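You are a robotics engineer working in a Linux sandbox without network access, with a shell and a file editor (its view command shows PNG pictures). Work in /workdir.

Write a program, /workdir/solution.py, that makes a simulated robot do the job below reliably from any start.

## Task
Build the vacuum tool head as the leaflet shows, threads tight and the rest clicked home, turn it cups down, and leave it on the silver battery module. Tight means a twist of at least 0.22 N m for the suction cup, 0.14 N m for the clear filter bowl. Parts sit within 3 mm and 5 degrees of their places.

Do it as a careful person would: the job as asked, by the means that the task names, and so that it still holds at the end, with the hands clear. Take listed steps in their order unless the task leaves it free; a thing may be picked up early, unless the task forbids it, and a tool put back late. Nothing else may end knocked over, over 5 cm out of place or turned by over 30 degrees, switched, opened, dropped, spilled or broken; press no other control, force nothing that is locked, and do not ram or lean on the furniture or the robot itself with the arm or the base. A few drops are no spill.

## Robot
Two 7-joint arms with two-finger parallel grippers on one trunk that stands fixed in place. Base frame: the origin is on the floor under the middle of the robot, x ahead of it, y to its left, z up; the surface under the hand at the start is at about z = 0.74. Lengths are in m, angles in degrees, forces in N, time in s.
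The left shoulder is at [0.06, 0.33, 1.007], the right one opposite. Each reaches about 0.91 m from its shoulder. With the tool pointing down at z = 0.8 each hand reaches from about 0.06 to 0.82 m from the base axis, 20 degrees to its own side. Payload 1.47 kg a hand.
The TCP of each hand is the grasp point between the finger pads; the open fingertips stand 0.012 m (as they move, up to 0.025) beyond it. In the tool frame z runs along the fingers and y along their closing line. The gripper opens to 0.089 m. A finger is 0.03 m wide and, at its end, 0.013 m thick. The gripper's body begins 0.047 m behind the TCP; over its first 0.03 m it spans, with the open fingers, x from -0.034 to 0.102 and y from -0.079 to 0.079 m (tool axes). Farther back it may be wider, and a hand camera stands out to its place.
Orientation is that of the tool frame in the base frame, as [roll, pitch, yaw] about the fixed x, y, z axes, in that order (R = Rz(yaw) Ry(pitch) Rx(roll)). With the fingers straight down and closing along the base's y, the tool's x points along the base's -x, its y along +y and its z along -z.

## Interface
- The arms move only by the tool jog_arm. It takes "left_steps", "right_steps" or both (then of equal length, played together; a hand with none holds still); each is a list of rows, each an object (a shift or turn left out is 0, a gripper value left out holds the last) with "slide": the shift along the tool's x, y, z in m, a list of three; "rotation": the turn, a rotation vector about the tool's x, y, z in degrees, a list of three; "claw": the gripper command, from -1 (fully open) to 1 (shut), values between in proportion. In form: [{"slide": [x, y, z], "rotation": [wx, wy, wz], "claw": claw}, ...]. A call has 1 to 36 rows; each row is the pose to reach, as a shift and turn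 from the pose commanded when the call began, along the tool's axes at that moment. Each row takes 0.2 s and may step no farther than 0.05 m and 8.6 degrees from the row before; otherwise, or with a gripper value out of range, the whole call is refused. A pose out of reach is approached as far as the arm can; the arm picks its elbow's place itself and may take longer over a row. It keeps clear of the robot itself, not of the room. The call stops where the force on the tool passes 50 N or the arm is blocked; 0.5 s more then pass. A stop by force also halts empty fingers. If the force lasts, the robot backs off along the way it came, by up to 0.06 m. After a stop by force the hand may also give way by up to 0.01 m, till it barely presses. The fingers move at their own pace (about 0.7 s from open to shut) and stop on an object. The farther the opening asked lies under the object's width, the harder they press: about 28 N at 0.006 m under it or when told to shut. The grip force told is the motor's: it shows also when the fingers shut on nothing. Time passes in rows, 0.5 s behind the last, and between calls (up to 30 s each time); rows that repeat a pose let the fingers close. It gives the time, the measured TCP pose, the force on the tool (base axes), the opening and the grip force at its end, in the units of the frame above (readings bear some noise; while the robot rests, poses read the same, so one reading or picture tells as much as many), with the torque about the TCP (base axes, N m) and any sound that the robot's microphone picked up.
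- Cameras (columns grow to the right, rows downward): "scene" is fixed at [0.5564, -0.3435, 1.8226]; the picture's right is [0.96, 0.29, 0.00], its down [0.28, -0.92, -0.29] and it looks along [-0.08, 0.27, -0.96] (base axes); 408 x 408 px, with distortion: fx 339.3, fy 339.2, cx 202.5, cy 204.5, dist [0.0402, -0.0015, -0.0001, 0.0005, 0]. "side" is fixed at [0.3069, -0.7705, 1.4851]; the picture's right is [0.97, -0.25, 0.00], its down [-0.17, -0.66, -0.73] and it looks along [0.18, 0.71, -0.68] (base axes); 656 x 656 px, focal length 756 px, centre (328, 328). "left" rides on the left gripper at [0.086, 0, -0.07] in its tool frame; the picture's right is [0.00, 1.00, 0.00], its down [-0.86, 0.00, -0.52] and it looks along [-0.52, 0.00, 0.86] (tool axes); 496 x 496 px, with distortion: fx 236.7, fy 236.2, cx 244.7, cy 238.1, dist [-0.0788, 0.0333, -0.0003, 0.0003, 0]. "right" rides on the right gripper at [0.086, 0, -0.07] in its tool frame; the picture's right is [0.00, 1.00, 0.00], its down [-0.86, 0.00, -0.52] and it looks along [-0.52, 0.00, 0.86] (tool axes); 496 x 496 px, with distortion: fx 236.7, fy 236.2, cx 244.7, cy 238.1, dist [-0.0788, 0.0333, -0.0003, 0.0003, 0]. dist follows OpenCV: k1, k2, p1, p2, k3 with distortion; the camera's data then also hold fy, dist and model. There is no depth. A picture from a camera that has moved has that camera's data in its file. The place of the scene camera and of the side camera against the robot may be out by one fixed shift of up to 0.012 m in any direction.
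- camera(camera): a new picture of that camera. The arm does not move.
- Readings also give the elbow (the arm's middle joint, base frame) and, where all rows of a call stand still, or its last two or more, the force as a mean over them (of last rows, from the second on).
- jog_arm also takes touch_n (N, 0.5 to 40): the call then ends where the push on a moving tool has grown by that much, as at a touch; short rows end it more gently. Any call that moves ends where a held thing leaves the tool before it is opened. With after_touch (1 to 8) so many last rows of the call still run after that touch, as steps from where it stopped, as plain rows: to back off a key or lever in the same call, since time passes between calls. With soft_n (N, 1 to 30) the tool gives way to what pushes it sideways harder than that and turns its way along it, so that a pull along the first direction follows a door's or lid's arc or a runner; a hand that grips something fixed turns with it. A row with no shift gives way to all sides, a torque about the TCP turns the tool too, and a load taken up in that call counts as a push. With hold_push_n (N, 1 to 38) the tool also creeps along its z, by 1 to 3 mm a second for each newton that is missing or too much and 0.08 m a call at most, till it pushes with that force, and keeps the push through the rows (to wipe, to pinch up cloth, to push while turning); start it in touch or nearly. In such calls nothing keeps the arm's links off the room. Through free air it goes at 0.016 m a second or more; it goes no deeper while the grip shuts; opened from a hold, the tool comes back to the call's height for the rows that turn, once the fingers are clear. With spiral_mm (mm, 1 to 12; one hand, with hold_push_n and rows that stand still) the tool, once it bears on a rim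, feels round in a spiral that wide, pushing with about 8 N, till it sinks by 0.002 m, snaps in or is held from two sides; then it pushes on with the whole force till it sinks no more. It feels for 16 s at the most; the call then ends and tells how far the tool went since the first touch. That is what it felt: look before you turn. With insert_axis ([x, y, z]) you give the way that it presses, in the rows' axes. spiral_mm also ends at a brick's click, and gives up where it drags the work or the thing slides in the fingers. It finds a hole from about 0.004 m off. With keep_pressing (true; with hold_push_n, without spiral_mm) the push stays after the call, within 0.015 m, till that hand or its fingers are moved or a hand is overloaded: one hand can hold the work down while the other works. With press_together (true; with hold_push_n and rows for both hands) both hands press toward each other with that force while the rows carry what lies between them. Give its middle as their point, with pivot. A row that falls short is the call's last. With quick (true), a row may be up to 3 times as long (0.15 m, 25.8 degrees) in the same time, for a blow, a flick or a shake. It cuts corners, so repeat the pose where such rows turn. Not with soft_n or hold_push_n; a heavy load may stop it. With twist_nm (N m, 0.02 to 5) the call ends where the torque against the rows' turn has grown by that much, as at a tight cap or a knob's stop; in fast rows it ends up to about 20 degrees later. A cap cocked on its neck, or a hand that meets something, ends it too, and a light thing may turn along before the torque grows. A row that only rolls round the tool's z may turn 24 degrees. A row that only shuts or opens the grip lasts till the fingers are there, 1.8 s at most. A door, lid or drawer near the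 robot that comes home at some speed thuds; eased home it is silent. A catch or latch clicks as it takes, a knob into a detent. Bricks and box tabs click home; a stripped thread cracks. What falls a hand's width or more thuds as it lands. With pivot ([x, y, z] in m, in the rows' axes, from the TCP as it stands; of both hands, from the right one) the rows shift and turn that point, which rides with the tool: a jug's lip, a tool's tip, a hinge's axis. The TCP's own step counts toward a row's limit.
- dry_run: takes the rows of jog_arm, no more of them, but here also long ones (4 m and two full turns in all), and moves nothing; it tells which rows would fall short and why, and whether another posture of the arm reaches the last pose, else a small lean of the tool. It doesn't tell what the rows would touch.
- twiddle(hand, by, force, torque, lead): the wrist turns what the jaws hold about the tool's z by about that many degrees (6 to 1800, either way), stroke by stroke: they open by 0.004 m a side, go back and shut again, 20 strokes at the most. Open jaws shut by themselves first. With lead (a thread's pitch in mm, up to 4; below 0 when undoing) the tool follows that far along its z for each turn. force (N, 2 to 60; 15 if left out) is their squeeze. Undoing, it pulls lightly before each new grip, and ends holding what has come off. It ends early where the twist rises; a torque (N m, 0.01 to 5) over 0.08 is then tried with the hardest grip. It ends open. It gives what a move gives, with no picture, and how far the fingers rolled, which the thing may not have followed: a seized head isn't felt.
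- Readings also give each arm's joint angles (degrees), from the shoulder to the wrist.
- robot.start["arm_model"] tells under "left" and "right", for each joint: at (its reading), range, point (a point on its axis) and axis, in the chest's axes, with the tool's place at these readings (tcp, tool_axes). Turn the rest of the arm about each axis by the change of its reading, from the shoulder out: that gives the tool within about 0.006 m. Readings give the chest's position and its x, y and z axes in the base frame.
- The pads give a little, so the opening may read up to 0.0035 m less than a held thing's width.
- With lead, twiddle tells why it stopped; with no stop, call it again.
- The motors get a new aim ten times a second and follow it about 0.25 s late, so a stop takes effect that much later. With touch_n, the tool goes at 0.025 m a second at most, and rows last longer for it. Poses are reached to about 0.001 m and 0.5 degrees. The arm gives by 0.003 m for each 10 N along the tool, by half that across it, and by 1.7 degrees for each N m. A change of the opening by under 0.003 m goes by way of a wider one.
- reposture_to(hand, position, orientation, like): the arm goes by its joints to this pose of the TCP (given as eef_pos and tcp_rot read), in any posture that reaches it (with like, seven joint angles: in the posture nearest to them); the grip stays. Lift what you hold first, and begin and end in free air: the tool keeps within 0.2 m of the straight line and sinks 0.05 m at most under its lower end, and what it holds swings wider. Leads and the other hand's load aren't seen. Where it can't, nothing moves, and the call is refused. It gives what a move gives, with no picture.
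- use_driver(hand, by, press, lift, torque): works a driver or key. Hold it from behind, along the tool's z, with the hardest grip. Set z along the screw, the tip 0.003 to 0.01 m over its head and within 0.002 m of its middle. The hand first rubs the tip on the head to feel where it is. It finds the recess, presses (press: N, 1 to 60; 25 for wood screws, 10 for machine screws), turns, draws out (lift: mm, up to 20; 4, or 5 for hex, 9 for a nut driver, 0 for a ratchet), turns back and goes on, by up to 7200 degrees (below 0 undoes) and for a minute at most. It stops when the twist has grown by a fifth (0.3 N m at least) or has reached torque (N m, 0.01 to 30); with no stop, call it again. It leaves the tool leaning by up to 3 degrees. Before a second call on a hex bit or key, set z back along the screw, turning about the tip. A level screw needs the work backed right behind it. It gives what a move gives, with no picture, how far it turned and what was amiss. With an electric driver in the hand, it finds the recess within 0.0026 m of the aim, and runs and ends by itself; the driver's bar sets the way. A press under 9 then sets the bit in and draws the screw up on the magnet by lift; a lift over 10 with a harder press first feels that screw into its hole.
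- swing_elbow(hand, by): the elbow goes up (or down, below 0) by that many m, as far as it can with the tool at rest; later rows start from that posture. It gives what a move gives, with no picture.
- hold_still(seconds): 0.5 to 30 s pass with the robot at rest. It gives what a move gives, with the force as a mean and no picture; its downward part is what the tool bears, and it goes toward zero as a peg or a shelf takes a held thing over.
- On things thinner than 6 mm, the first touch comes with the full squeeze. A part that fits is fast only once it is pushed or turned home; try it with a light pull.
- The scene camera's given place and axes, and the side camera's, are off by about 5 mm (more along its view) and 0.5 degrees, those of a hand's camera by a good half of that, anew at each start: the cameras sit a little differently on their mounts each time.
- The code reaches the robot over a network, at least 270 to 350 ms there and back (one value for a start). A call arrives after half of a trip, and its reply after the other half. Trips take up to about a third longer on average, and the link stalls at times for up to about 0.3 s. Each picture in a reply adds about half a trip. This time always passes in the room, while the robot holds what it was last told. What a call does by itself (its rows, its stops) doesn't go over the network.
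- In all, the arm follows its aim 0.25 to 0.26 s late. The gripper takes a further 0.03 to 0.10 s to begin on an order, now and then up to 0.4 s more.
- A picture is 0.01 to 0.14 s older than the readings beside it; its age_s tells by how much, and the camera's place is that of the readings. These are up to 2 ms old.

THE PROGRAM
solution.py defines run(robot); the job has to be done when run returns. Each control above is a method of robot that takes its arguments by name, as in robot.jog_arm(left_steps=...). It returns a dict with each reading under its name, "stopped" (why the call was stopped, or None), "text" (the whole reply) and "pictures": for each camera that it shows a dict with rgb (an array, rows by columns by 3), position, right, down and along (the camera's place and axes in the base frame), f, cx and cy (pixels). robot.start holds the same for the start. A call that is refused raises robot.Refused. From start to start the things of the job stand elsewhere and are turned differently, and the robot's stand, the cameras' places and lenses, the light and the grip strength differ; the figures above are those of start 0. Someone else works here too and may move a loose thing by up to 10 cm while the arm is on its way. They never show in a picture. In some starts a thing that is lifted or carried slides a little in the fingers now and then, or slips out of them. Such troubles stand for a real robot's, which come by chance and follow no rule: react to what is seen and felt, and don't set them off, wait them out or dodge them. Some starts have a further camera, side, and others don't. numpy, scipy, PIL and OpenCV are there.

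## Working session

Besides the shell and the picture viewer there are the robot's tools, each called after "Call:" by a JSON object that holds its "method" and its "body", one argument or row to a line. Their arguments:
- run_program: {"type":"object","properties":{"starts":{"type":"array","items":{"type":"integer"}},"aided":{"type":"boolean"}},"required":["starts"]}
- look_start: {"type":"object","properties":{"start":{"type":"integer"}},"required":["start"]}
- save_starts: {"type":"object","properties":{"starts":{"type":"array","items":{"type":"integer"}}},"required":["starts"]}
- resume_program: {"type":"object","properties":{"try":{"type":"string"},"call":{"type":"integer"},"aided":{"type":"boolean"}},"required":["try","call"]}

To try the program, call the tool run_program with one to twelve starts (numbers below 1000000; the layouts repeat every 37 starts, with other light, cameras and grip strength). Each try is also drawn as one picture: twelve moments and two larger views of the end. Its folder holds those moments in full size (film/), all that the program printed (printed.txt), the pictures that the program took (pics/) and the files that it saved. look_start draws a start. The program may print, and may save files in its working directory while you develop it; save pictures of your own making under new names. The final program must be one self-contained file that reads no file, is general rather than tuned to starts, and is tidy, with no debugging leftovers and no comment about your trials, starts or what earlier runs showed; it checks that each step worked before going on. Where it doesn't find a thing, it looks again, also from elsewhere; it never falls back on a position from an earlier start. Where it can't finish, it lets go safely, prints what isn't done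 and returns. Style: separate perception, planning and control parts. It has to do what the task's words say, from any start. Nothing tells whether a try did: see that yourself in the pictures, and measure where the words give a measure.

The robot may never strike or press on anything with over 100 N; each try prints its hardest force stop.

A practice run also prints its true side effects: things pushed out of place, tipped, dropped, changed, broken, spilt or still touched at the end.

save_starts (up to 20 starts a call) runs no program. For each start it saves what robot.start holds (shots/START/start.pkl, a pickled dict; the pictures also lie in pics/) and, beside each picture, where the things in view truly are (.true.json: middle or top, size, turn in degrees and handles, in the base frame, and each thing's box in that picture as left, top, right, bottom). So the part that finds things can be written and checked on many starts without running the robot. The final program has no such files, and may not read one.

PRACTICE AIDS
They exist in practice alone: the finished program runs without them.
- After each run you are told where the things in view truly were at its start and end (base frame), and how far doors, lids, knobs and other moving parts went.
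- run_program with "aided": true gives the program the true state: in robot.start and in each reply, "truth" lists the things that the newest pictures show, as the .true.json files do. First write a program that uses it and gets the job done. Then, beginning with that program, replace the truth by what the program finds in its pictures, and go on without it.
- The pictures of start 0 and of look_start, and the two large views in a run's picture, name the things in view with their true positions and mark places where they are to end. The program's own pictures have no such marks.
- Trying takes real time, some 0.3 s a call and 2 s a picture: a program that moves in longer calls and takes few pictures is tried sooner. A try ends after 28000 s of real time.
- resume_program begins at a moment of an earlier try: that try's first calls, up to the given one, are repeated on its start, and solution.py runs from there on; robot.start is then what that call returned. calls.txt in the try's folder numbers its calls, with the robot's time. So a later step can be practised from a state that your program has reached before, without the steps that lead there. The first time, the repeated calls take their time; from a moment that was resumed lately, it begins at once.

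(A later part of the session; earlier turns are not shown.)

```bash
cd /workdir && ls && wc -l src/* && cat build.sh devtail.py e1.py
```

```text
__pycache__
build.sh
colstat.py
core.py
dev_util.py
devtail.py
e1.py
exp_head.py
fitgeo.py
fitparts.py
geo.py
lib0.py
pics
prof.py
runs
shots
solution.py
src
start0
t_survey.py
v
x.npy
  191 src/a_geometry.py
   94 src/b_models.py
  438 src/c_perception.py
   67 src/d_planning.py
  136 src/e_control.py
   70 src/f_job.py
  996 total
#!/bin/bash
# build.sh [experiment file]: src -> core.py; solution.py = core + experiment + dev harness
cd /workdir; cat src/[a-f]_*.py > core.py; cat core.py $1 devtail.py > solution.py; python3 -m py_compile solution.py


# ---- development harness
import pickle as _pickle, time as _time, traceback as _tb, sys as _sys
np.set_printoptions(precision=2, suppress=True, linewidth=200)
class _Proxy:
    def __init__(s, robot):
        s._r = robot; s.start = robot.start; s.log = [('start', {}, robot.start)]; s.Refused = robot.Refused; s.out = open('trace.txt', 'w'); s.n = 0
    def __getattr__(s, name):
        def f(**kw):
            who = [fr.name for fr in _tb.extract_stack()[:-1] if fr.name not in ('call', 'jog', 'follow', 'f', 'run', '<module>', '_run_code', '_run_module_as_main', '_main')]
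            r = getattr(s._r, name)(**kw)
            if name != 'dry_run': s.n += 1
            s.log.append((name, kw, r))
            h = kw.get('hand') or kw.get('camera') or ('left' if 'left_steps' in kw else 'right')
            txt = '%d %s %s %s %s' % (s.n, h[0], name, '>'.join(who[-3:]), {k: v for k, v in kw.items() if k not in ('hand', 'camera', 'left_steps', 'right_steps', 'position', 'orientation', 'like')} or '')
            if h + '_eef_pos' in r:
                ex = [l[:230] for l in r['text'].split('\n') if not l.startswith(('clock', 'left_', 'right_', 'chest', 'left j', 'right j', 'stops so'))]
                txt += ' t=%.0f p%s r%s F%s T%s o%.1f g%.0f %s' % (r['clock'], np.array(r[h + '_eef_pos']) * 1000, r[h + '_tcp_rot'], np.round(r.get(h + '_mean force', r[h + '_wrist_force']), 1), r[h + '_wrist_torque'], r[h + '_opening'] * 1000, r[h + '_grip_force'], ' | '.join(ex))
            s.out.write(txt + '\n'); s.out.flush()
            return r
        return f
    def note(s, *a):
        t = '   # ' + ' '.join(str(x) for x in a); s.out.write(t + '\n'); s.out.flush()
    def dump(s):
        _pickle.dump(s.log, open('log.pkl', 'wb'))
_main = globals().get('experiment', run)
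def run(robot):
    global note
    p = _Proxy(robot); note = p.note
    try: _main(p)
    finally:
        p.dump(); print('cpu %.0f' % _time.process_time())
def experiment(robot):
    j=Job(robot); j.survey()
    for h in j.hands: print(h.name,h.mount.pose.p*1000,Rotation.from_matrix(h.mount.pose.R).as_rotvec()*1000)
```

```bash
cd /workdir && cat src/a_geometry.py src/b_models.py
```

```text
"""Builds the vacuum tool head from its loose parts and sets it, cups down, on the battery module.

Sections: geometry, what the things look like, perception, planning, control, and the job itself.
Lengths are in metres and angles in degrees; model dimensions are written in millimetres.
"""
from dataclasses import dataclass, field

import cv2
import numpy as np
from scipy.spatial.transform import Rotation

MM = 1e-3
BENCH_Z = 0.74
UP = np.array([0.0, 0.0, 1.0])


class Trouble(Exception):
    """The job cannot go on."""


# ======================================================================================
# Geometry
# ======================================================================================

def turn(axis, degrees):
    return Rotation.from_euler(axis, degrees, degrees=True).as_matrix()


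def heading(vector):
    return float(np.degrees(np.arctan2(vector[1], vector[0])))


def wrap(degrees):
    return (degrees + 180.0) % 360.0 - 180.0


def unit(vectors):
    return vectors / (np.linalg.norm(vectors, axis=-1, keepdims=True) + 1e-12)


def apart(a, b):
    """Horizontal distance between two points."""
    return float(np.hypot(a[0] - b[0], a[1] - b[1]))


class Pose:
    """A rigid placement: position p and rotation matrix R."""

    def __init__(self, p=(0, 0, 0), R=None):
        self.p = np.array(p, float)
        self.R = np.eye(3) if R is None else np.array(R, float)

    def __matmul__(self, other):
        return Pose(self.R @ other.p + self.p, self.R @ other.R)

    def __call__(self, points):
        return np.asarray(points, float) @ self.R.T + self.p

    def inverse(self):
        return Pose(-self.R.T @ self.p, self.R.T)

    def shifted(self, offset):
        return Pose(self.p + offset, self.R)

    def varied(self, change):
        """This pose shifted by change[:3] and turned about its origin by the vector change[3:] (rad)."""
        return Pose(self.p + change[:3], Rotation.from_rotvec(change[3:]).as_matrix() @ self.R)

    def change_to(self, other):
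        return np.r_[other.p - self.p, Rotation.from_matrix(other.R @ self.R.T).as_rotvec()]

    @property
    def yaw(self):
        return heading(self.R[:, 0])


def tool_pose(position, yaw, tilt=0.0):
    """Fingers down, hand camera toward yaw; a tilt swings the fingers toward the camera's side."""
    return Pose(position, turn("z", yaw) @ turn("y", -tilt) @ np.diag([1.0, -1.0, -1.0]))


class Round:
    """A cylinder or cone with its axis along z. Dimensions in millimetres."""

    def __init__(self, z0, z1, r0, r1=None, at=(0, 0), colours=(), rims=(0, 1)):
        self.z0, self.z1, self.r0 = z0 * MM, z1 * MM, r0 * MM
        self.r1 = self.r0 if r1 is None else r1 * MM
        self.centre = np.array(at, float) * MM
        self.colours, self.rims = colours, rims
        self.slope = (self.r1 - self.r0) / (self.z1 - self.z0)

    def surface(self, angle, share):
        z = share * (self.z1 - self.z0)
        radius = self.r0 + self.slope * z
        return np.c_[self.centre[0] + radius * np.cos(angle), self.centre[1] + radius * np.sin(angle), self.z0 + z]

    def corners(self):
        angle = np.tile(np.linspace(0, 2 * np.pi, 20, endpoint=False), 2)
        return self.surface(angle, np.repeat([0.0, 1.0], 20))

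    def edges(self, eye, step):
        """Points on the rims and on the outline seen from eye, with the edge's direction at each."""
        points, ways = [np.zeros((0, 3))], [np.zeros((0, 3))]
        for end in self.rims:
            angle = np.linspace(0, 2 * np.pi, max(8, int(2 * np.pi * self.r1 / step)), endpoint=False)
            points.append(self.surface(angle, np.full(len(angle), float(end))))
            ways.append(np.c_[-np.sin(angle), np.cos(angle), 0 * angle])
        toward = eye[:2] - self.centre
        cosine = (self.r0 + self.slope * (eye[2] - self.z0)) / (np.hypot(*toward) + 1e-9)
        if abs(cosine) < 1:
            count = max(1, int((self.z1 - self.z0) / step))
            angle = np.radians(heading(toward)) + np.repeat([-1, 1], count) * np.arccos(cosine)
            points.append(self.surface(angle, np.tile((np.arange(count) + 0.5) / count, 2)))
            ways.append(unit(np.c_[self.slope * np.cos(angle), self.slope * np.sin(angle), np.ones(2 * count)]))
        return np.concatenate(points), np.concatenate(ways)

    def hides(self, eye, points, margin):
        """Which sight lines from the points to the eye cross this solid, grown by the margin."""
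        sight = eye - points
        rise = np.where(np.abs(sight[:, 2]) < 1e-9, 1e-9, sight[:, 2])
        ends = np.sort([(self.z0 - margin - points[:, 2]) / rise, (self.z1 + margin - points[:, 2]) / rise], axis=0)
        first, last = np.maximum(ends[0], 0), np.minimum(ends[1], 1)
        radius = self.r0 + margin + self.slope * (points[:, 2] - self.z0)
        offset = points[:, :2] - self.centre
        a = (sight[:, :2] ** 2).sum(1) - (self.slope * rise) ** 2
        b = (offset * sight[:, :2]).sum(1) - radius * self.slope * rise
        c = (offset ** 2).sum(1) - radius ** 2
        t = np.stack([first, last, np.clip(-b / np.where(a == 0, 1e-12, a), first, last)])
        return (first < last) & ((a * t * t + 2 * b * t + c).min(0) < 0)

    def distance(self, points):
        radial = np.linalg.norm(points[:, :2] - self.centre, axis=1) - max(self.r0, self.r1)
        axial = np.maximum(self.z0 - points[:, 2], points[:, 2] - self.z1)
        return signed_length(np.c_[radial, axial])


class Block:
    """A box along the axes. Dimensions in millimetres; if outlined, its top's edges are used in fits."""

    def __init__(self, low, high, outlined=False):
        self.low, self.high = np.minimum(low, high) * MM, np.maximum(low, high) * MM
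        self.outlined, self.colours = outlined, ()

    def corners(self):
        return self.filled(np.inf)

    def filled(self, step):
        axes = [np.linspace(a, b, 2 + int((b - a) / step)) for a, b in zip(self.low, self.high)]
        return np.stack(np.meshgrid(*axes), -1).reshape(-1, 3)

    def edges(self, eye, step):
        points, ways = [np.zeros((0, 3))], [np.zeros((0, 3))]
        for axis in (0, 1) if self.outlined else ():
            along = np.arange(self.low[axis] + step, self.high[axis], 1.5 * step)
            for side in (self.low, self.high):
                line = np.tile([side[0], side[1], self.high[2]], (len(along), 1))
                line[:, axis] = along
                points.append(line)
                ways.append(np.tile(np.eye(3)[axis], (len(along), 1)))
        return np.concatenate(points), np.concatenate(ways)

    def hides(self, eye, points, margin):
        sight = eye - points
        sight = np.where(np.abs(sight) < 1e-9, 1e-9, sight)
        a, b = (self.low - margin - points) / sight, (self.high + margin - points) / sight
        return np.maximum(np.minimum(a, b).max(1), 0) < np.minimum(np.maximum(a, b).min(1), 1)

    def distance(self, points):
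        return signed_length(np.maximum(self.low - points, points - self.high))


def signed_length(excess):
    return np.linalg.norm(np.maximum(excess, 0), axis=1) + np.minimum(excess.max(1), 0)


@dataclass
class Body:
    """Solids at a pose."""
    solids: list
    pose: Pose

    def hides(self, eye, points, margin):
        back = self.pose.inverse()
        eye, points = back(eye), back(points)
        return np.any([solid.hides(eye, points, margin) for solid in self.solids], axis=0)

    def distance(self, points):
        points = self.pose.inverse()(points)
        return np.min([solid.distance(points) for solid in self.solids], axis=0)


# ======================================================================================
# What the things look like
# ======================================================================================

OTHER, BENCH, BLACK, GREY, WHITE, RED, ORANGE, YELLOW, BLUE, UNSEEN = range(10)


@dataclass(eq=False)
class Kind:
    """A kind of part, standing on z = 0 the way it goes onto the turned-over frame."""
    name: str
    colour: int         # the colour that it is found by
    solids: list
    height: float
    width: float        # where the fingers hold it
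    grip: float         # height of the fingertips over its foot when it is held
    torque: float = 0   # the least twist of a tight thread; 0 if it is not screwed
    clicks: bool = False

    @property
    def radius(self):
        return max(max(solid.r0, solid.r1) for solid in self.solids)


FILTER = Kind("white filter", WHITE, [Round(0, 23.3, 9.2, colours=(WHITE, GREY))], 0.024, 0.018, 0.006)
BOWL = Kind("clear filter bowl", BLUE,
            [Round(0, 8, 16.8, colours=(BLUE,)), Round(8, 36.6, 16.3, colours=(BLUE,), rims=(1,))],
            0.038, 0.032, 0.014, torque=0.14)
EJECTOR = Kind("yellow ejector", YELLOW,
               [Round(0, 24.6, 9.5, colours=(YELLOW,)), Round(24.6, 34.2, 3.7)], 0.035, 0.019, 0.006, clicks=True)
SILENCER = Kind("black silencer", BLACK, [Round(0, 22.3, 8.85, colours=(BLACK,))], 0.024, 0.018, 0.005, clicks=True)
SENSOR = Kind("orange tipped sensor", ORANGE,
              [Round(0, 22.2, 7.8, rims=(0,)), Round(22.2, 34.9, 7.8, colours=(ORANGE,))],
              0.036, 0.016, 0.016, clicks=True)
SPACER = Kind("red spacer", RED, [Round(0, 39.6, 9.8, colours=(RED,))], 0.040, 0.020, 0.018)
CUP = Kind("suction cup", BLACK,
           [Round(0, 13, 12.1, rims=(0,)), Round(13, 18, 13.7, 18.2, colours=(BLACK,), rims=(1,)),
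            Round(18, 23.3, 18.2, 16.8, colours=(BLACK,), rims=()),
            Round(23.3, 35.6, 16.8, 20, colours=(BLACK,), rims=(1,))],
           0.036, 0.040, 0.014, torque=0.22)

# The frame lies turned over: z = 0 is the bench and x runs from the filter's end to the ejector's.
STUDS = [(x, y) for x in (-82, 82) for y in (-34, 34)]
RINGS = [(9, -37), (9, 37)]
FRAME = ([Block((-99.5, -48.4, 20), (99.5, 48.4, 26.4), outlined=True), Block((-68, -45, 0), (68, 45, 20)),
          Round(26.4, 32.1, 11.3, at=(-26, 0)), Round(32.1, 46.5, 3.7, at=(-26, 0)), Round(26.4, 37.8, 4.8, at=(36, 0))]
         + [Round(26.4, 37, 11.3, at=at) for at in RINGS] + [Round(26.4, 74.6, 3.8, at=at) for at in STUDS])

MODULE_HEIGHT = 0.097
MODULE = [Block((-125, -75, 0), (125, 75, 97), outlined=True), Block((-140, -75, 0), (140, 75, 94)),
          Block((-158, -92, 0), (158, 92, 30))]


@dataclass(eq=False)
class Seat:
    """A place on the frame: where the part's foot ends, and the height at which it first meets its mate."""
    kind: Kind
    at: tuple
    home: float
    mouth: float

    @property
    def pose(self):
        return Pose(np.array([*self.at, self.home]) * MM)


def leaflet_steps():
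    """The seats in the leaflet's order."""
    return ([Seat(FILTER, (-26, 0), 34, 48), Seat(BOWL, (-26, 0), 26, 34), Seat(EJECTOR, (36, 0), 26, 39),
             Seat(SILENCER, (36, 0), 52, 61)] + [Seat(SENSOR, at, 26, 38) for at in RINGS]
            + [Seat(SPACER, at, 26, 76) for at in STUDS] + [Seat(CUP, at, 66, 76) for at in STUDS])


FULL_OPENING = 0.089
FINGER_HALF_WIDTH = 0.015


def fingertip(opening):
    """How far the fingertips stand beyond the TCP; they swing on links 55 mm long."""
    return 0.025 - 0.055 + np.sqrt(0.055 ** 2 - (opening / 2 - 0.0085) ** 2)


def gripper_solids(opening):
    """Fingers and links, then palm, wrist and camera, in the tool frame."""
    gap, tip = opening / 2 / MM, fingertip(opening) / MM
    solids = []
    for side in (-1, 1):
        solids += [Block((-15.5, side * gap, tip - 42), (15.5, side * (gap + 13), tip)),
                   Block((-15.5, side * gap, -50), (15.5, side * (gap + 27), tip - 36))]
    span = max(gap + 35, 58)
    return solids + [Block((-20, -span, -90), (20, span, -47)), Block((-36, -48, -170), (36, 48, -47)),
                     Block((-78, -25, -170), (-36, 25, -100)), Block((64, -24, -100), (110, 24, -47))]
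```

```bash
cd /workdir && cat src/c_perception.py
```

```text
# ======================================================================================
# Perception
# ======================================================================================

BENCH_RGB = np.array([70.0, 105.0, 105.0])
CAMERA_IN_TOOL = Pose((0.086, 0, -0.07), np.array([[0, 1, 0], [-0.8564, 0, -0.5163], [-0.5163, 0, 0.8564]]).T)


def bench_colour(rgb):
    """The bench's colour in this picture, which sets the white balance; None if little of it shows."""
    pixels = rgb[::2, ::2].reshape(-1, 3).astype(np.float32)
    r, g, b = pixels.T
    teal = (g > 1.18 * r) & (b > 1.1 * r) & (b < 1.2 * g) & (g > 35)
    if teal.sum() < 800:
        return None
    pixels = pixels[teal]
    return np.median(pixels[pixels[:, 1] >= np.percentile(pixels[:, 1], 30)], axis=0)


def colour_labels(balanced):
    r, g, b = cv2.GaussianBlur(balanced, (0, 0), 0.7).transpose(2, 0, 1) + 6
    redness, blueness = r / g, b / g
    plain = (blueness > 0.8) & (blueness < 1.16) & (redness < 1.25)
    rules = [((redness > 1.6) & (blueness > 0.76) & (r > 45), RED),
             ((redness > 1.4) & (blueness <= 0.76) & (r > 70), ORANGE),
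             ((redness > 0.85) & (redness <= 1.4) & (blueness < 0.68) & (g > 60), YELLOW),
             ((blueness >= 1.16) & (redness < 1.0) & (b > 55), BLUE),
             ((g < 48) | (plain & (redness > 0.8) & (g < 84)), BLACK),
             (plain & (redness <= 0.8), BENCH),
             (plain & (g > 125), WHITE),
             (plain, GREY)]
    return np.select([rule for rule, _ in rules], [label for _, label in rules], OTHER).astype(np.uint8)


class View:
    """A picture with its camera. A hand camera's true place is its stated one times its mount."""

    def __init__(self, picture, mount, balance, opening=None):
        self.mount = mount
        axes = np.array([picture["right"], picture["down"], picture["along"]]).T
        self.stated = Pose(picture["position"], Rotation.from_matrix(axes).as_matrix())
        self.focal = np.array([picture["f"], picture.get("fy", picture["f"])])
        self.centre = np.array([picture["cx"], picture["cy"]])
        self.distortion = np.array(picture.get("dist", np.zeros(5)), float)
        self.image = (picture["rgb"] * (BENCH_RGB / balance)).astype(np.float32)
        self.labels = colour_labels(self.image)
        self.tool = self.gripper = None
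        if opening is not None:
            self.tool = self.stated @ CAMERA_IN_TOOL.inverse()
            self.gripper = Body(gripper_solids(opening)[:6], self.tool)

    @property
    def pose(self):
        return self.stated @ self.mount.pose

    def lens(self, seen):
        """Pixels of points given in the camera's frame."""
        flat = np.clip(seen[..., :2] / np.maximum(seen[..., 2:], 1e-3), -3, 3)
        x, y = flat[..., 0], flat[..., 1]
        r = x * x + y * y
        k1, k2, p1, p2, k3 = self.distortion
        radial = 1 + r * (k1 + r * (k2 + r * k3))
        bent = np.stack([x * radial + 2 * p1 * x * y + p2 * (r + 2 * x * x),
                         y * radial + p1 * (r + 2 * y * y) + 2 * p2 * x * y], -1)
        return bent * self.focal + self.centre

    def project(self, points):
        return self.lens(self.pose.inverse()(points))

    def on_level(self, pixel, z):
        """The point at height z that a pixel shows; None if its ray does not go down."""
        flat = (np.array(pixel, float) - self.centre) / self.focal
        flat = cv2.undistortPoints(flat.reshape(1, 1, 2), np.eye(3), self.distortion).ravel()
        pose = self.pose
        ray = pose.R @ np.r_[flat, 1]
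        return pose.p + ray * (z - pose.p[2]) / ray[2] if ray[2] < -0.2 else None

    def inside(self, pixels, border=0):
        size = np.array(self.labels.shape[::-1])
        return ((pixels >= border) & (pixels <= size - 1 - border)).all(-1)

    def shows(self, points, blockers=(), margin=MM):
        """Which points are in the picture and hidden neither by the hand nor by the blockers."""
        free, eye = self.inside(self.project(points), 4), self.pose.p
        for body in [self.gripper, *blockers] if self.gripper else blockers:
            free[free] = ~body.hides(eye, points[free], margin)
        return free

    def labels_at(self, points):
        pixels = np.rint(self.project(points)).astype(int)
        within = self.inside(pixels)
        found = np.full(within.shape, UNSEEN, np.uint8)
        found[within] = self.labels[pixels[within][:, 1], pixels[within][:, 0]]
        return found

    def paint(self, canvas, body, grow=0, by_solid=False):
        """Draws the body's solids on a canvas of the picture's size, the far ones first."""
        eye = self.pose.p
        outlines = [body.pose(solid.corners()) for solid in body.solids]
        for index in np.argsort([-np.linalg.norm(points.mean(0) - eye) for points in outlines]):
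            hull = cv2.convexHull(np.rint(self.project(outlines[index]) * 16).astype(np.int32))
            cv2.fillConvexPoly(canvas, hull, int(index) + 1 if by_solid else 1, shift=4)
            if grow:
                cv2.polylines(canvas, [hull], True, 1, thickness=2 * grow, shift=4)
        return canvas

    def masked_labels(self, blockers):
        """The colour labels, with what the hand and the blockers cover marked as unseen."""
        covered = np.zeros_like(self.labels)
        for body in [self.gripper, *blockers] if self.gripper else blockers:
            self.paint(covered, body, grow=2)
        return np.where(covered > 0, UNSEEN, self.labels)


@dataclass
class Mount:
    """How a camera sits off its stated place, in its own frame."""
    pose: Pose = field(default_factory=Pose)


# -------------------------------------------------------------------- fitting models to edges

def visible_edges(view, bodies, blockers, step):
    """The edges of the bodies that the view should show, as points and directions in the base frame."""
    eye = view.pose.p
    points, ways = [], []
    for body in bodies:
        local_eye = body.pose.inverse()(eye)
        for solid in body.solids:
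            some_points, some_ways = solid.edges(local_eye, step)
            points.append(body.pose(some_points))
            ways.append(some_ways @ body.pose.R.T)
    points, ways = np.concatenate(points), np.concatenate(ways)
    keep = view.shows(points, blockers)
    for body in bodies:
        keep[keep] = ~body.hides(eye, points[keep], -0.2 * MM)
    return points[keep], ways[keep]


def find_edges(view, points, ways, reach):
    """Searches across each model edge for the picture's edge: its pixel, the normal, and a weight."""
    pixels = view.project(points)
    along = unit(view.project(points + ways * 0.2 * MM) - pixels)
    normal = np.c_[along[:, 1], -along[:, 0]]
    offsets = np.arange(-reach - 1, reach + 1.01, 0.25)
    line = pixels[:, None] + normal[:, None] * offsets[None, :, None]
    profile = sum(cv2.remap(view.image, (line + along[:, None] * k).astype(np.float32), None, cv2.INTER_CUBIC,
                            borderMode=cv2.BORDER_REPLICATE) for k in (-1, 0, 1)) / 3
    slope, offsets = np.linalg.norm(profile[:, 4:] - profile[:, :-4], axis=2), offsets[2:-2]
    before, here, after = slope[:, :-2], slope[:, 1:-1], slope[:, 2:]
    peaks = here * ((here >= before) & (here > after))
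    best = np.arange(len(points)), (peaks * np.exp(-(offsets[1:-1] / reach) ** 2)).argmax(1)
    bend = np.minimum(before[best] - 2 * here[best] + after[best], -1e-6)
    offset = offsets[1:-1][best[1]] + 0.25 * np.clip(0.5 * (before[best] - after[best]) / bend, -1, 1)
    return pixels + normal * offset[:, None], normal, np.clip((peaks[best] - 4) / 14, 0, 1)


@dataclass
class Fit:
    pose: Pose
    support: float      # the share of the model's visible edge that the pictures bear out
    count: int          # how many edge points were in view
    mount: Pose = None


SLIDING = np.diag([0.03, 0.03, 0, 0, 0, 0])[:2]
PLANAR = np.diag([0.03, 0.03, 0, 0, 0, 0.3])[[0, 1, 5]]
MOUNT_PLAY = np.diag([0.004, 0.004, 0.008, 0.006, 0.006, 0.006])


def fit_model(views, bodies_at, start, freedom, reaches, blockers=(), step=2 * MM, free_mount=False):
    """Moves a model till its edges lie on those of the pictures.

    bodies_at gives the model's bodies at a pose. Each row of freedom is a change of pose by one
    standard deviation. reaches are the search widths in pixels, one for each round. With free_mount
    the mount that the views share is fitted too, and is left as fitted.
    """
    mount = views[0].mount
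    first_mount, split = mount.pose, len(freedom)
    x = np.zeros(split + 6 * free_mount)

    def poses(x):
        return start.varied(x[:split] @ freedom), first_mount.varied(x[split:] @ MOUNT_PLAY) if free_mount else None

    def misses(x):
        pose, mounted = poses(x)
        return np.concatenate([
            ((view.lens(((view.stated @ (mounted or view.mount.pose)).inverse() @ pose)(points)) - pixels) * normal).sum(1)
            for view, points, pixels, normal, _ in edges])

    for reach in reaches:
        pose, edges = poses(x)[0], []
        for view in views:
            points, ways = visible_edges(view, bodies_at(pose), blockers, step)
            if len(points):
                edges.append((view, pose.inverse()(points), *find_edges(view, points, ways, reach)))
        if not edges:
            return Fit(start, 0.0, 0)
        strength = np.concatenate([edge[4] for edge in edges])
        miss = misses(x)
        slopes = np.array([(misses(x + 1e-4 * axis) - miss) / 1e-4 for axis in np.eye(len(x))]).T
        change = np.zeros(len(x))
        for scale in (reach / 2, reach / 3, reach / 4, reach / 4):
            weight = strength / (1 + ((miss + slopes @ change) / scale) ** 2) ** 2
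            change = -np.linalg.solve(slopes.T @ (slopes * weight[:, None]) + np.eye(len(x)),
                                      slopes.T @ (miss * weight) + x)
        x = x + change
        if free_mount:
            mount.pose = poses(x)[1]
    support = float(np.mean((np.abs(misses(x)) < 0.8) * np.minimum(2 * strength, 1)))
    return Fit(poses(x)[0], support, len(strength))


# -------------------------------------------------------------------- the frame and the module

class Grid:
    """Square cells over the part of the room that the arms work in."""
    CELL = 0.005
    LOW, HIGH = np.array([0.2, -0.7]), np.array([1.05, 0.75])

    @classmethod
    def points(cls, z):
        x, y = (np.arange(low, high, cls.CELL) for low, high in zip(cls.LOW, cls.HIGH))
        return np.stack(np.broadcast_arrays(x[:, None], y[None, :], z), -1)

    @classmethod
    def labels(cls, view, z):
        """The view's colour labels laid on the level z."""
        pixels = view.project(cls.points(z)).astype(np.float32)
        return cv2.remap(view.masked_labels(()), pixels, None, cv2.INTER_NEAREST, borderValue=UNSEEN)


def find_rectangles(views, z, half_size, band, count):
    """Likely poses of a pale rectangle at height z with bare bench in a band around it."""
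    laid = np.array([Grid.labels(view, z) for view in views])
    seen = np.maximum((laid != UNSEEN).sum(0), 1)
    bench = ((laid == BENCH).sum(0) / seen).astype(np.float32)
    pale = (np.isin(laid, (GREY, WHITE)).sum(0) / seen).astype(np.float32)
    radius = int((np.hypot(*half_size) + band[1]) / Grid.CELL) + 1
    offsets = np.stack(np.mgrid[-radius:radius + 1, -radius:radius + 1], -1) * Grid.CELL
    yaws, scores = np.arange(0, 180, 5), []
    for yaw in yaws:
        beyond = (np.abs(offsets @ turn("z", yaw)[:2, :2]) - half_size).max(-1)
        within, around = (beyond < 0).astype(np.float32), ((beyond > band[0]) & (beyond < band[1])).astype(np.float32)
        scores.append(cv2.filter2D(pale - bench, -1, within / within.sum(), borderType=cv2.BORDER_CONSTANT)
                      + cv2.filter2D(bench - pale / 2, -1, around / around.sum(), borderType=cv2.BORDER_CONSTANT))
    best, best_yaw = np.max(scores, axis=0), yaws[np.argmax(scores, axis=0)]
    places, found = Grid.points(BENCH_Z), []
    for _ in range(count):
        cell = np.unravel_index(best.argmax(), best.shape)
        found.append(Pose(places[cell], turn("z", best_yaw[cell])))
        best[np.linalg.norm(places - places[cell], axis=-1) < 0.06] = -np.inf
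    return found


def search_frame(views, frame_at):
    """The frame's pose from wide views, or None."""
    fits = [fit_model(views, frame_at, Pose(guess.p, guess.R @ turn("z", flip)), PLANAR, (6, 4, 3, 2), step=3 * MM)
            for guess in find_rectangles(views, BENCH_Z + 0.026, (0.1, 0.049), (0.003, 0.02), 3) for flip in (0, 180)]

    def merit(fit):
        dark = [solid.surface(np.arange(12) * np.pi / 6, np.full(12, 0.7)) for solid in FRAME[5:7]]
        labels = np.concatenate([view.labels_at(fit.pose(np.concatenate(dark))) for view in views])
        return fit.support + 0.3 * np.mean(labels == BLACK) if fit.count > 80 else 0

    best = max(fits, key=merit)
    return best.pose if merit(best) > 0.4 else None


def search_module(views):
    """The battery module's pose from wide views, or None."""
    fits = [fit_model(views, lambda pose: [Body(MODULE, pose)], guess, PLANAR, (8, 5, 3, 2), step=3 * MM)
            for guess in find_rectangles(views, BENCH_Z + MODULE_HEIGHT, (0.125, 0.075), (0.004, 0.05), 2)]
    best = max(fits, key=lambda fit: fit.support * (fit.count > 80))
    return best.pose if best.support > 0.35 else None


def calibrate(views, frame_at, frame_pose):
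    """Fits a hand camera's mount and the frame's pose together, from views around the frame."""
    return fit_model(views, frame_at, frame_pose, PLANAR, (12, 9, 6, 4, 3, 2, 1.5, 1.5), free_mount=True)


# -------------------------------------------------------------------- loose parts

@dataclass(eq=False)
class Part:
    kind: Kind
    pose: Pose
    score: float = 1.0

    @property
    def body(self):
        return Body(self.kind.solids, self.pose)

    @property
    def middle(self):
        return self.pose(UP * self.kind.height / 2)

    @property
    def upright(self):
        return self.pose.R[2, 2] > 0.95


def resting_pose(kind, place, lean, yaw):
    """The part with its middle over the place, its axis leaning from upright toward the yaw."""
    R = turn("z", yaw) @ turn("y", lean)
    lowest = min((solid.corners() @ R.T)[:, 2].min() for solid in kind.solids)
    return Pose(np.r_[place[:2] - R[:2, 2] * kind.height / 2, BENCH_Z - lowest], R)


def colour_match(view, labels, part):
    """How well the part's colours and outline agree with the labels; None if it is mostly unseen."""
    if not view.inside(view.project(part.middle), 3):
        return None
    drawn = view.paint(np.zeros_like(labels), part.body, by_solid=True)
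    left, top, width, height = cv2.boundingRect(drawn)
    pad = 3 + max(width, height) // 5
    window = np.s_[max(top - pad, 0):top + height + pad, max(left - pad, 0):left + width + pad]
    drawn, labels = drawn[window], labels[window]
    depth = cv2.distanceTransform((drawn > 0).astype(np.uint8), cv2.DIST_L2, 3)
    beyond = cv2.distanceTransform((drawn == 0).astype(np.uint8), cv2.DIST_L2, 3)
    seen = labels != UNSEEN
    coloured, right = np.zeros_like(seen), np.zeros_like(seen)
    for index, solid in enumerate(part.kind.solids):
        if solid.colours:
            coloured |= (drawn == index + 1) & (depth > 1.5)
            right |= (drawn == index + 1) & np.isin(labels, solid.colours)
    around = (beyond > 1) & (beyond < pad) & seen
    if (coloured & seen).sum() < max(6, 0.6 * coloured.sum()) or around.sum() < 10:
        return None
    spill = np.mean(labels[around] == part.kind.colour)
    bench = np.mean(labels[around] == BENCH)
    return right[coloured & seen].mean() * max(1 - 1.5 * spill, 0) * min(1, 0.3 + 2 * bench)


class PartFinder:
    """Finds loose parts in a set of views, leaving out what the blockers cover."""

    def __init__(self, views, blockers):
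        self.views, self.blockers = views, blockers
        self.labels = [view.masked_labels(blockers) for view in views]

    def score(self, part):
        matches = [colour_match(view, labels, part) for view, labels in zip(self.views, self.labels)]
        matches = sorted((match for match in matches if match is not None), reverse=True)
        if not matches:
            return 0.0
        return float(np.mean(matches[:max(2, len(matches) - 1)])) * (0.9 if len(matches) == 1 < len(self.views) else 1)

    def refine(self, part, reaches=(4, 2.5, 1.5)):
        freedom = SLIDING if abs(part.pose.R[2, 2]) > 0.95 else PLANAR
        views = [view for view in self.views if view.inside(view.project(part.middle), 3)]
        if not views:
            return Part(part.kind, part.pose, 0.0)
        fit = fit_model(views, lambda pose: [Body(part.kind.solids, pose)], part.pose, freedom, reaches,
                        self.blockers, step=1.5 * MM)
        fitted = Part(part.kind, fit.pose)
        fitted.score = self.score(fitted) * min(1, 0.5 + fit.support)
        return fitted

    def patches(self, kind):
        """The views and centre pixels of the patches that have the kind's colour and about its size."""
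        for view, labels in zip(self.views, self.labels):
            mask = cv2.morphologyEx((labels == kind.colour).astype(np.uint8), cv2.MORPH_OPEN, np.ones((2, 2)))
            _, _, stats, centres = cv2.connectedComponentsWithStats(mask)
            for area, centre in zip(stats[1:, cv2.CC_STAT_AREA], centres[1:]):
                place = view.on_level(centre, BENCH_Z + kind.height / 2)
                if place is None or (place[:2] < Grid.LOW).any() or (place[:2] > Grid.HIGH).any():
                    continue
                disc = np.pi * (kind.radius * view.focal[0] / np.linalg.norm(place - view.pose.p)) ** 2
                if 0.35 * disc < area < 10 * disc:
                    yield view, centre

    def guesses(self, kind, view, pixel, fallen):
        """Resting poses of the kind that put its colour at the pixel."""
        coloured = [solid for solid in kind.solids if kind.colour in solid.colours]
        patch = UP * (coloured[0].z0 + coloured[-1].z1) / 2
        stances = [(0, 0)] + ([(180, 0)] + [(90, yaw) for yaw in range(0, 360, 20)] if fallen else [])
        for lean, yaw in stances:
            pose = resting_pose(kind, np.zeros(2), lean, yaw)
            yield Part(kind, pose.shifted(view.on_level(pixel, pose(patch)[2]) - pose(patch)))

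    def find(self, kind, fallen=False, least=0.55):
        """All parts of the kind, the surest first; with fallen, also those lying or upside down."""
        found = []
        for view, pixel in self.patches(kind):
            guesses = list(self.guesses(kind, view, pixel, fallen))
            if any(apart(guesses[0].middle, part.middle) < 0.008 for part in found):
                continue
            for guess in guesses:
                guess.score = self.score(guess)
            fallen_ones = sorted(guesses[1:], key=lambda guess: -guess.score)[:3]
            fitted = [self.refine(guess) for guess in guesses[:1] + fallen_ones if guess.score > 0.2]
            if fitted:
                found.append(max(fitted, key=lambda part: part.score + 0.03 * part.upright))
        return distinct([part for part in found if part.score > least])


def distinct(parts):
    """Of parts that claim the same place, keeps the surest."""
    kept = []
    for part in sorted(parts, key=lambda part: -part.score):
        if all(apart(part.middle, other.middle) > 0.8 * (part.kind.radius + other.kind.radius) for other in kept):
            kept.append(part)
    return kept


# -------------------------------------------------------------------- the bench and the leaflet

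def bare_bench(views):
    """The cells that some view shows as bench."""
    return np.any([Grid.labels(view, BENCH_Z) == BENCH for view in views], axis=0)


def search_leaflet(views, bench, others):
    """The leaflet's stand as a slab leaning back from its front edge; None if it does not show."""
    places = Grid.points(BENCH_Z)
    pale = np.any([np.isin(Grid.labels(view, BENCH_Z), (GREY, WHITE)) for view in views], axis=0) & ~bench
    for body in others:
        pale &= body.distance(places.reshape(-1, 3) + UP * 0.02).reshape(pale.shape) > 0.03
    pale = cv2.morphologyEx(pale.astype(np.uint8), cv2.MORPH_OPEN, np.ones((9, 9))) > 0
    front = pale[8:] & ~pale[7:-1] & bench[6:-2] & bench[:-8]
    front &= (bench[::-1].cumsum(0)[::-1].max(1) > 0)[8:, None]
    columns = np.flatnonzero(front.any(0))
    edge = places[8 + front.argmax(0)[columns], columns, :2]
    best = np.zeros((0, 2))
    for yaw in range(-30, 31):
        depth = edge @ turn("z", yaw)[:2, 0]
        together = np.abs(depth[:, None] - depth) < Grid.CELL
        if len(edge) and together.sum(1).max() > len(best):
            best, best_yaw = edge[together[together.sum(1).argmax()]], yaw
    if len(best) < 40:
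        return None
    half = np.ptp(best[:, 1]) / 2 / MM + 10
    middle = np.r_[(best.min(0) + best.max(0)) / 2, BENCH_Z]
    return Body([Block((0, -half, 0), (100, half, 305))], Pose(middle, turn("z", best_yaw) @ turn("y", 29)))
```

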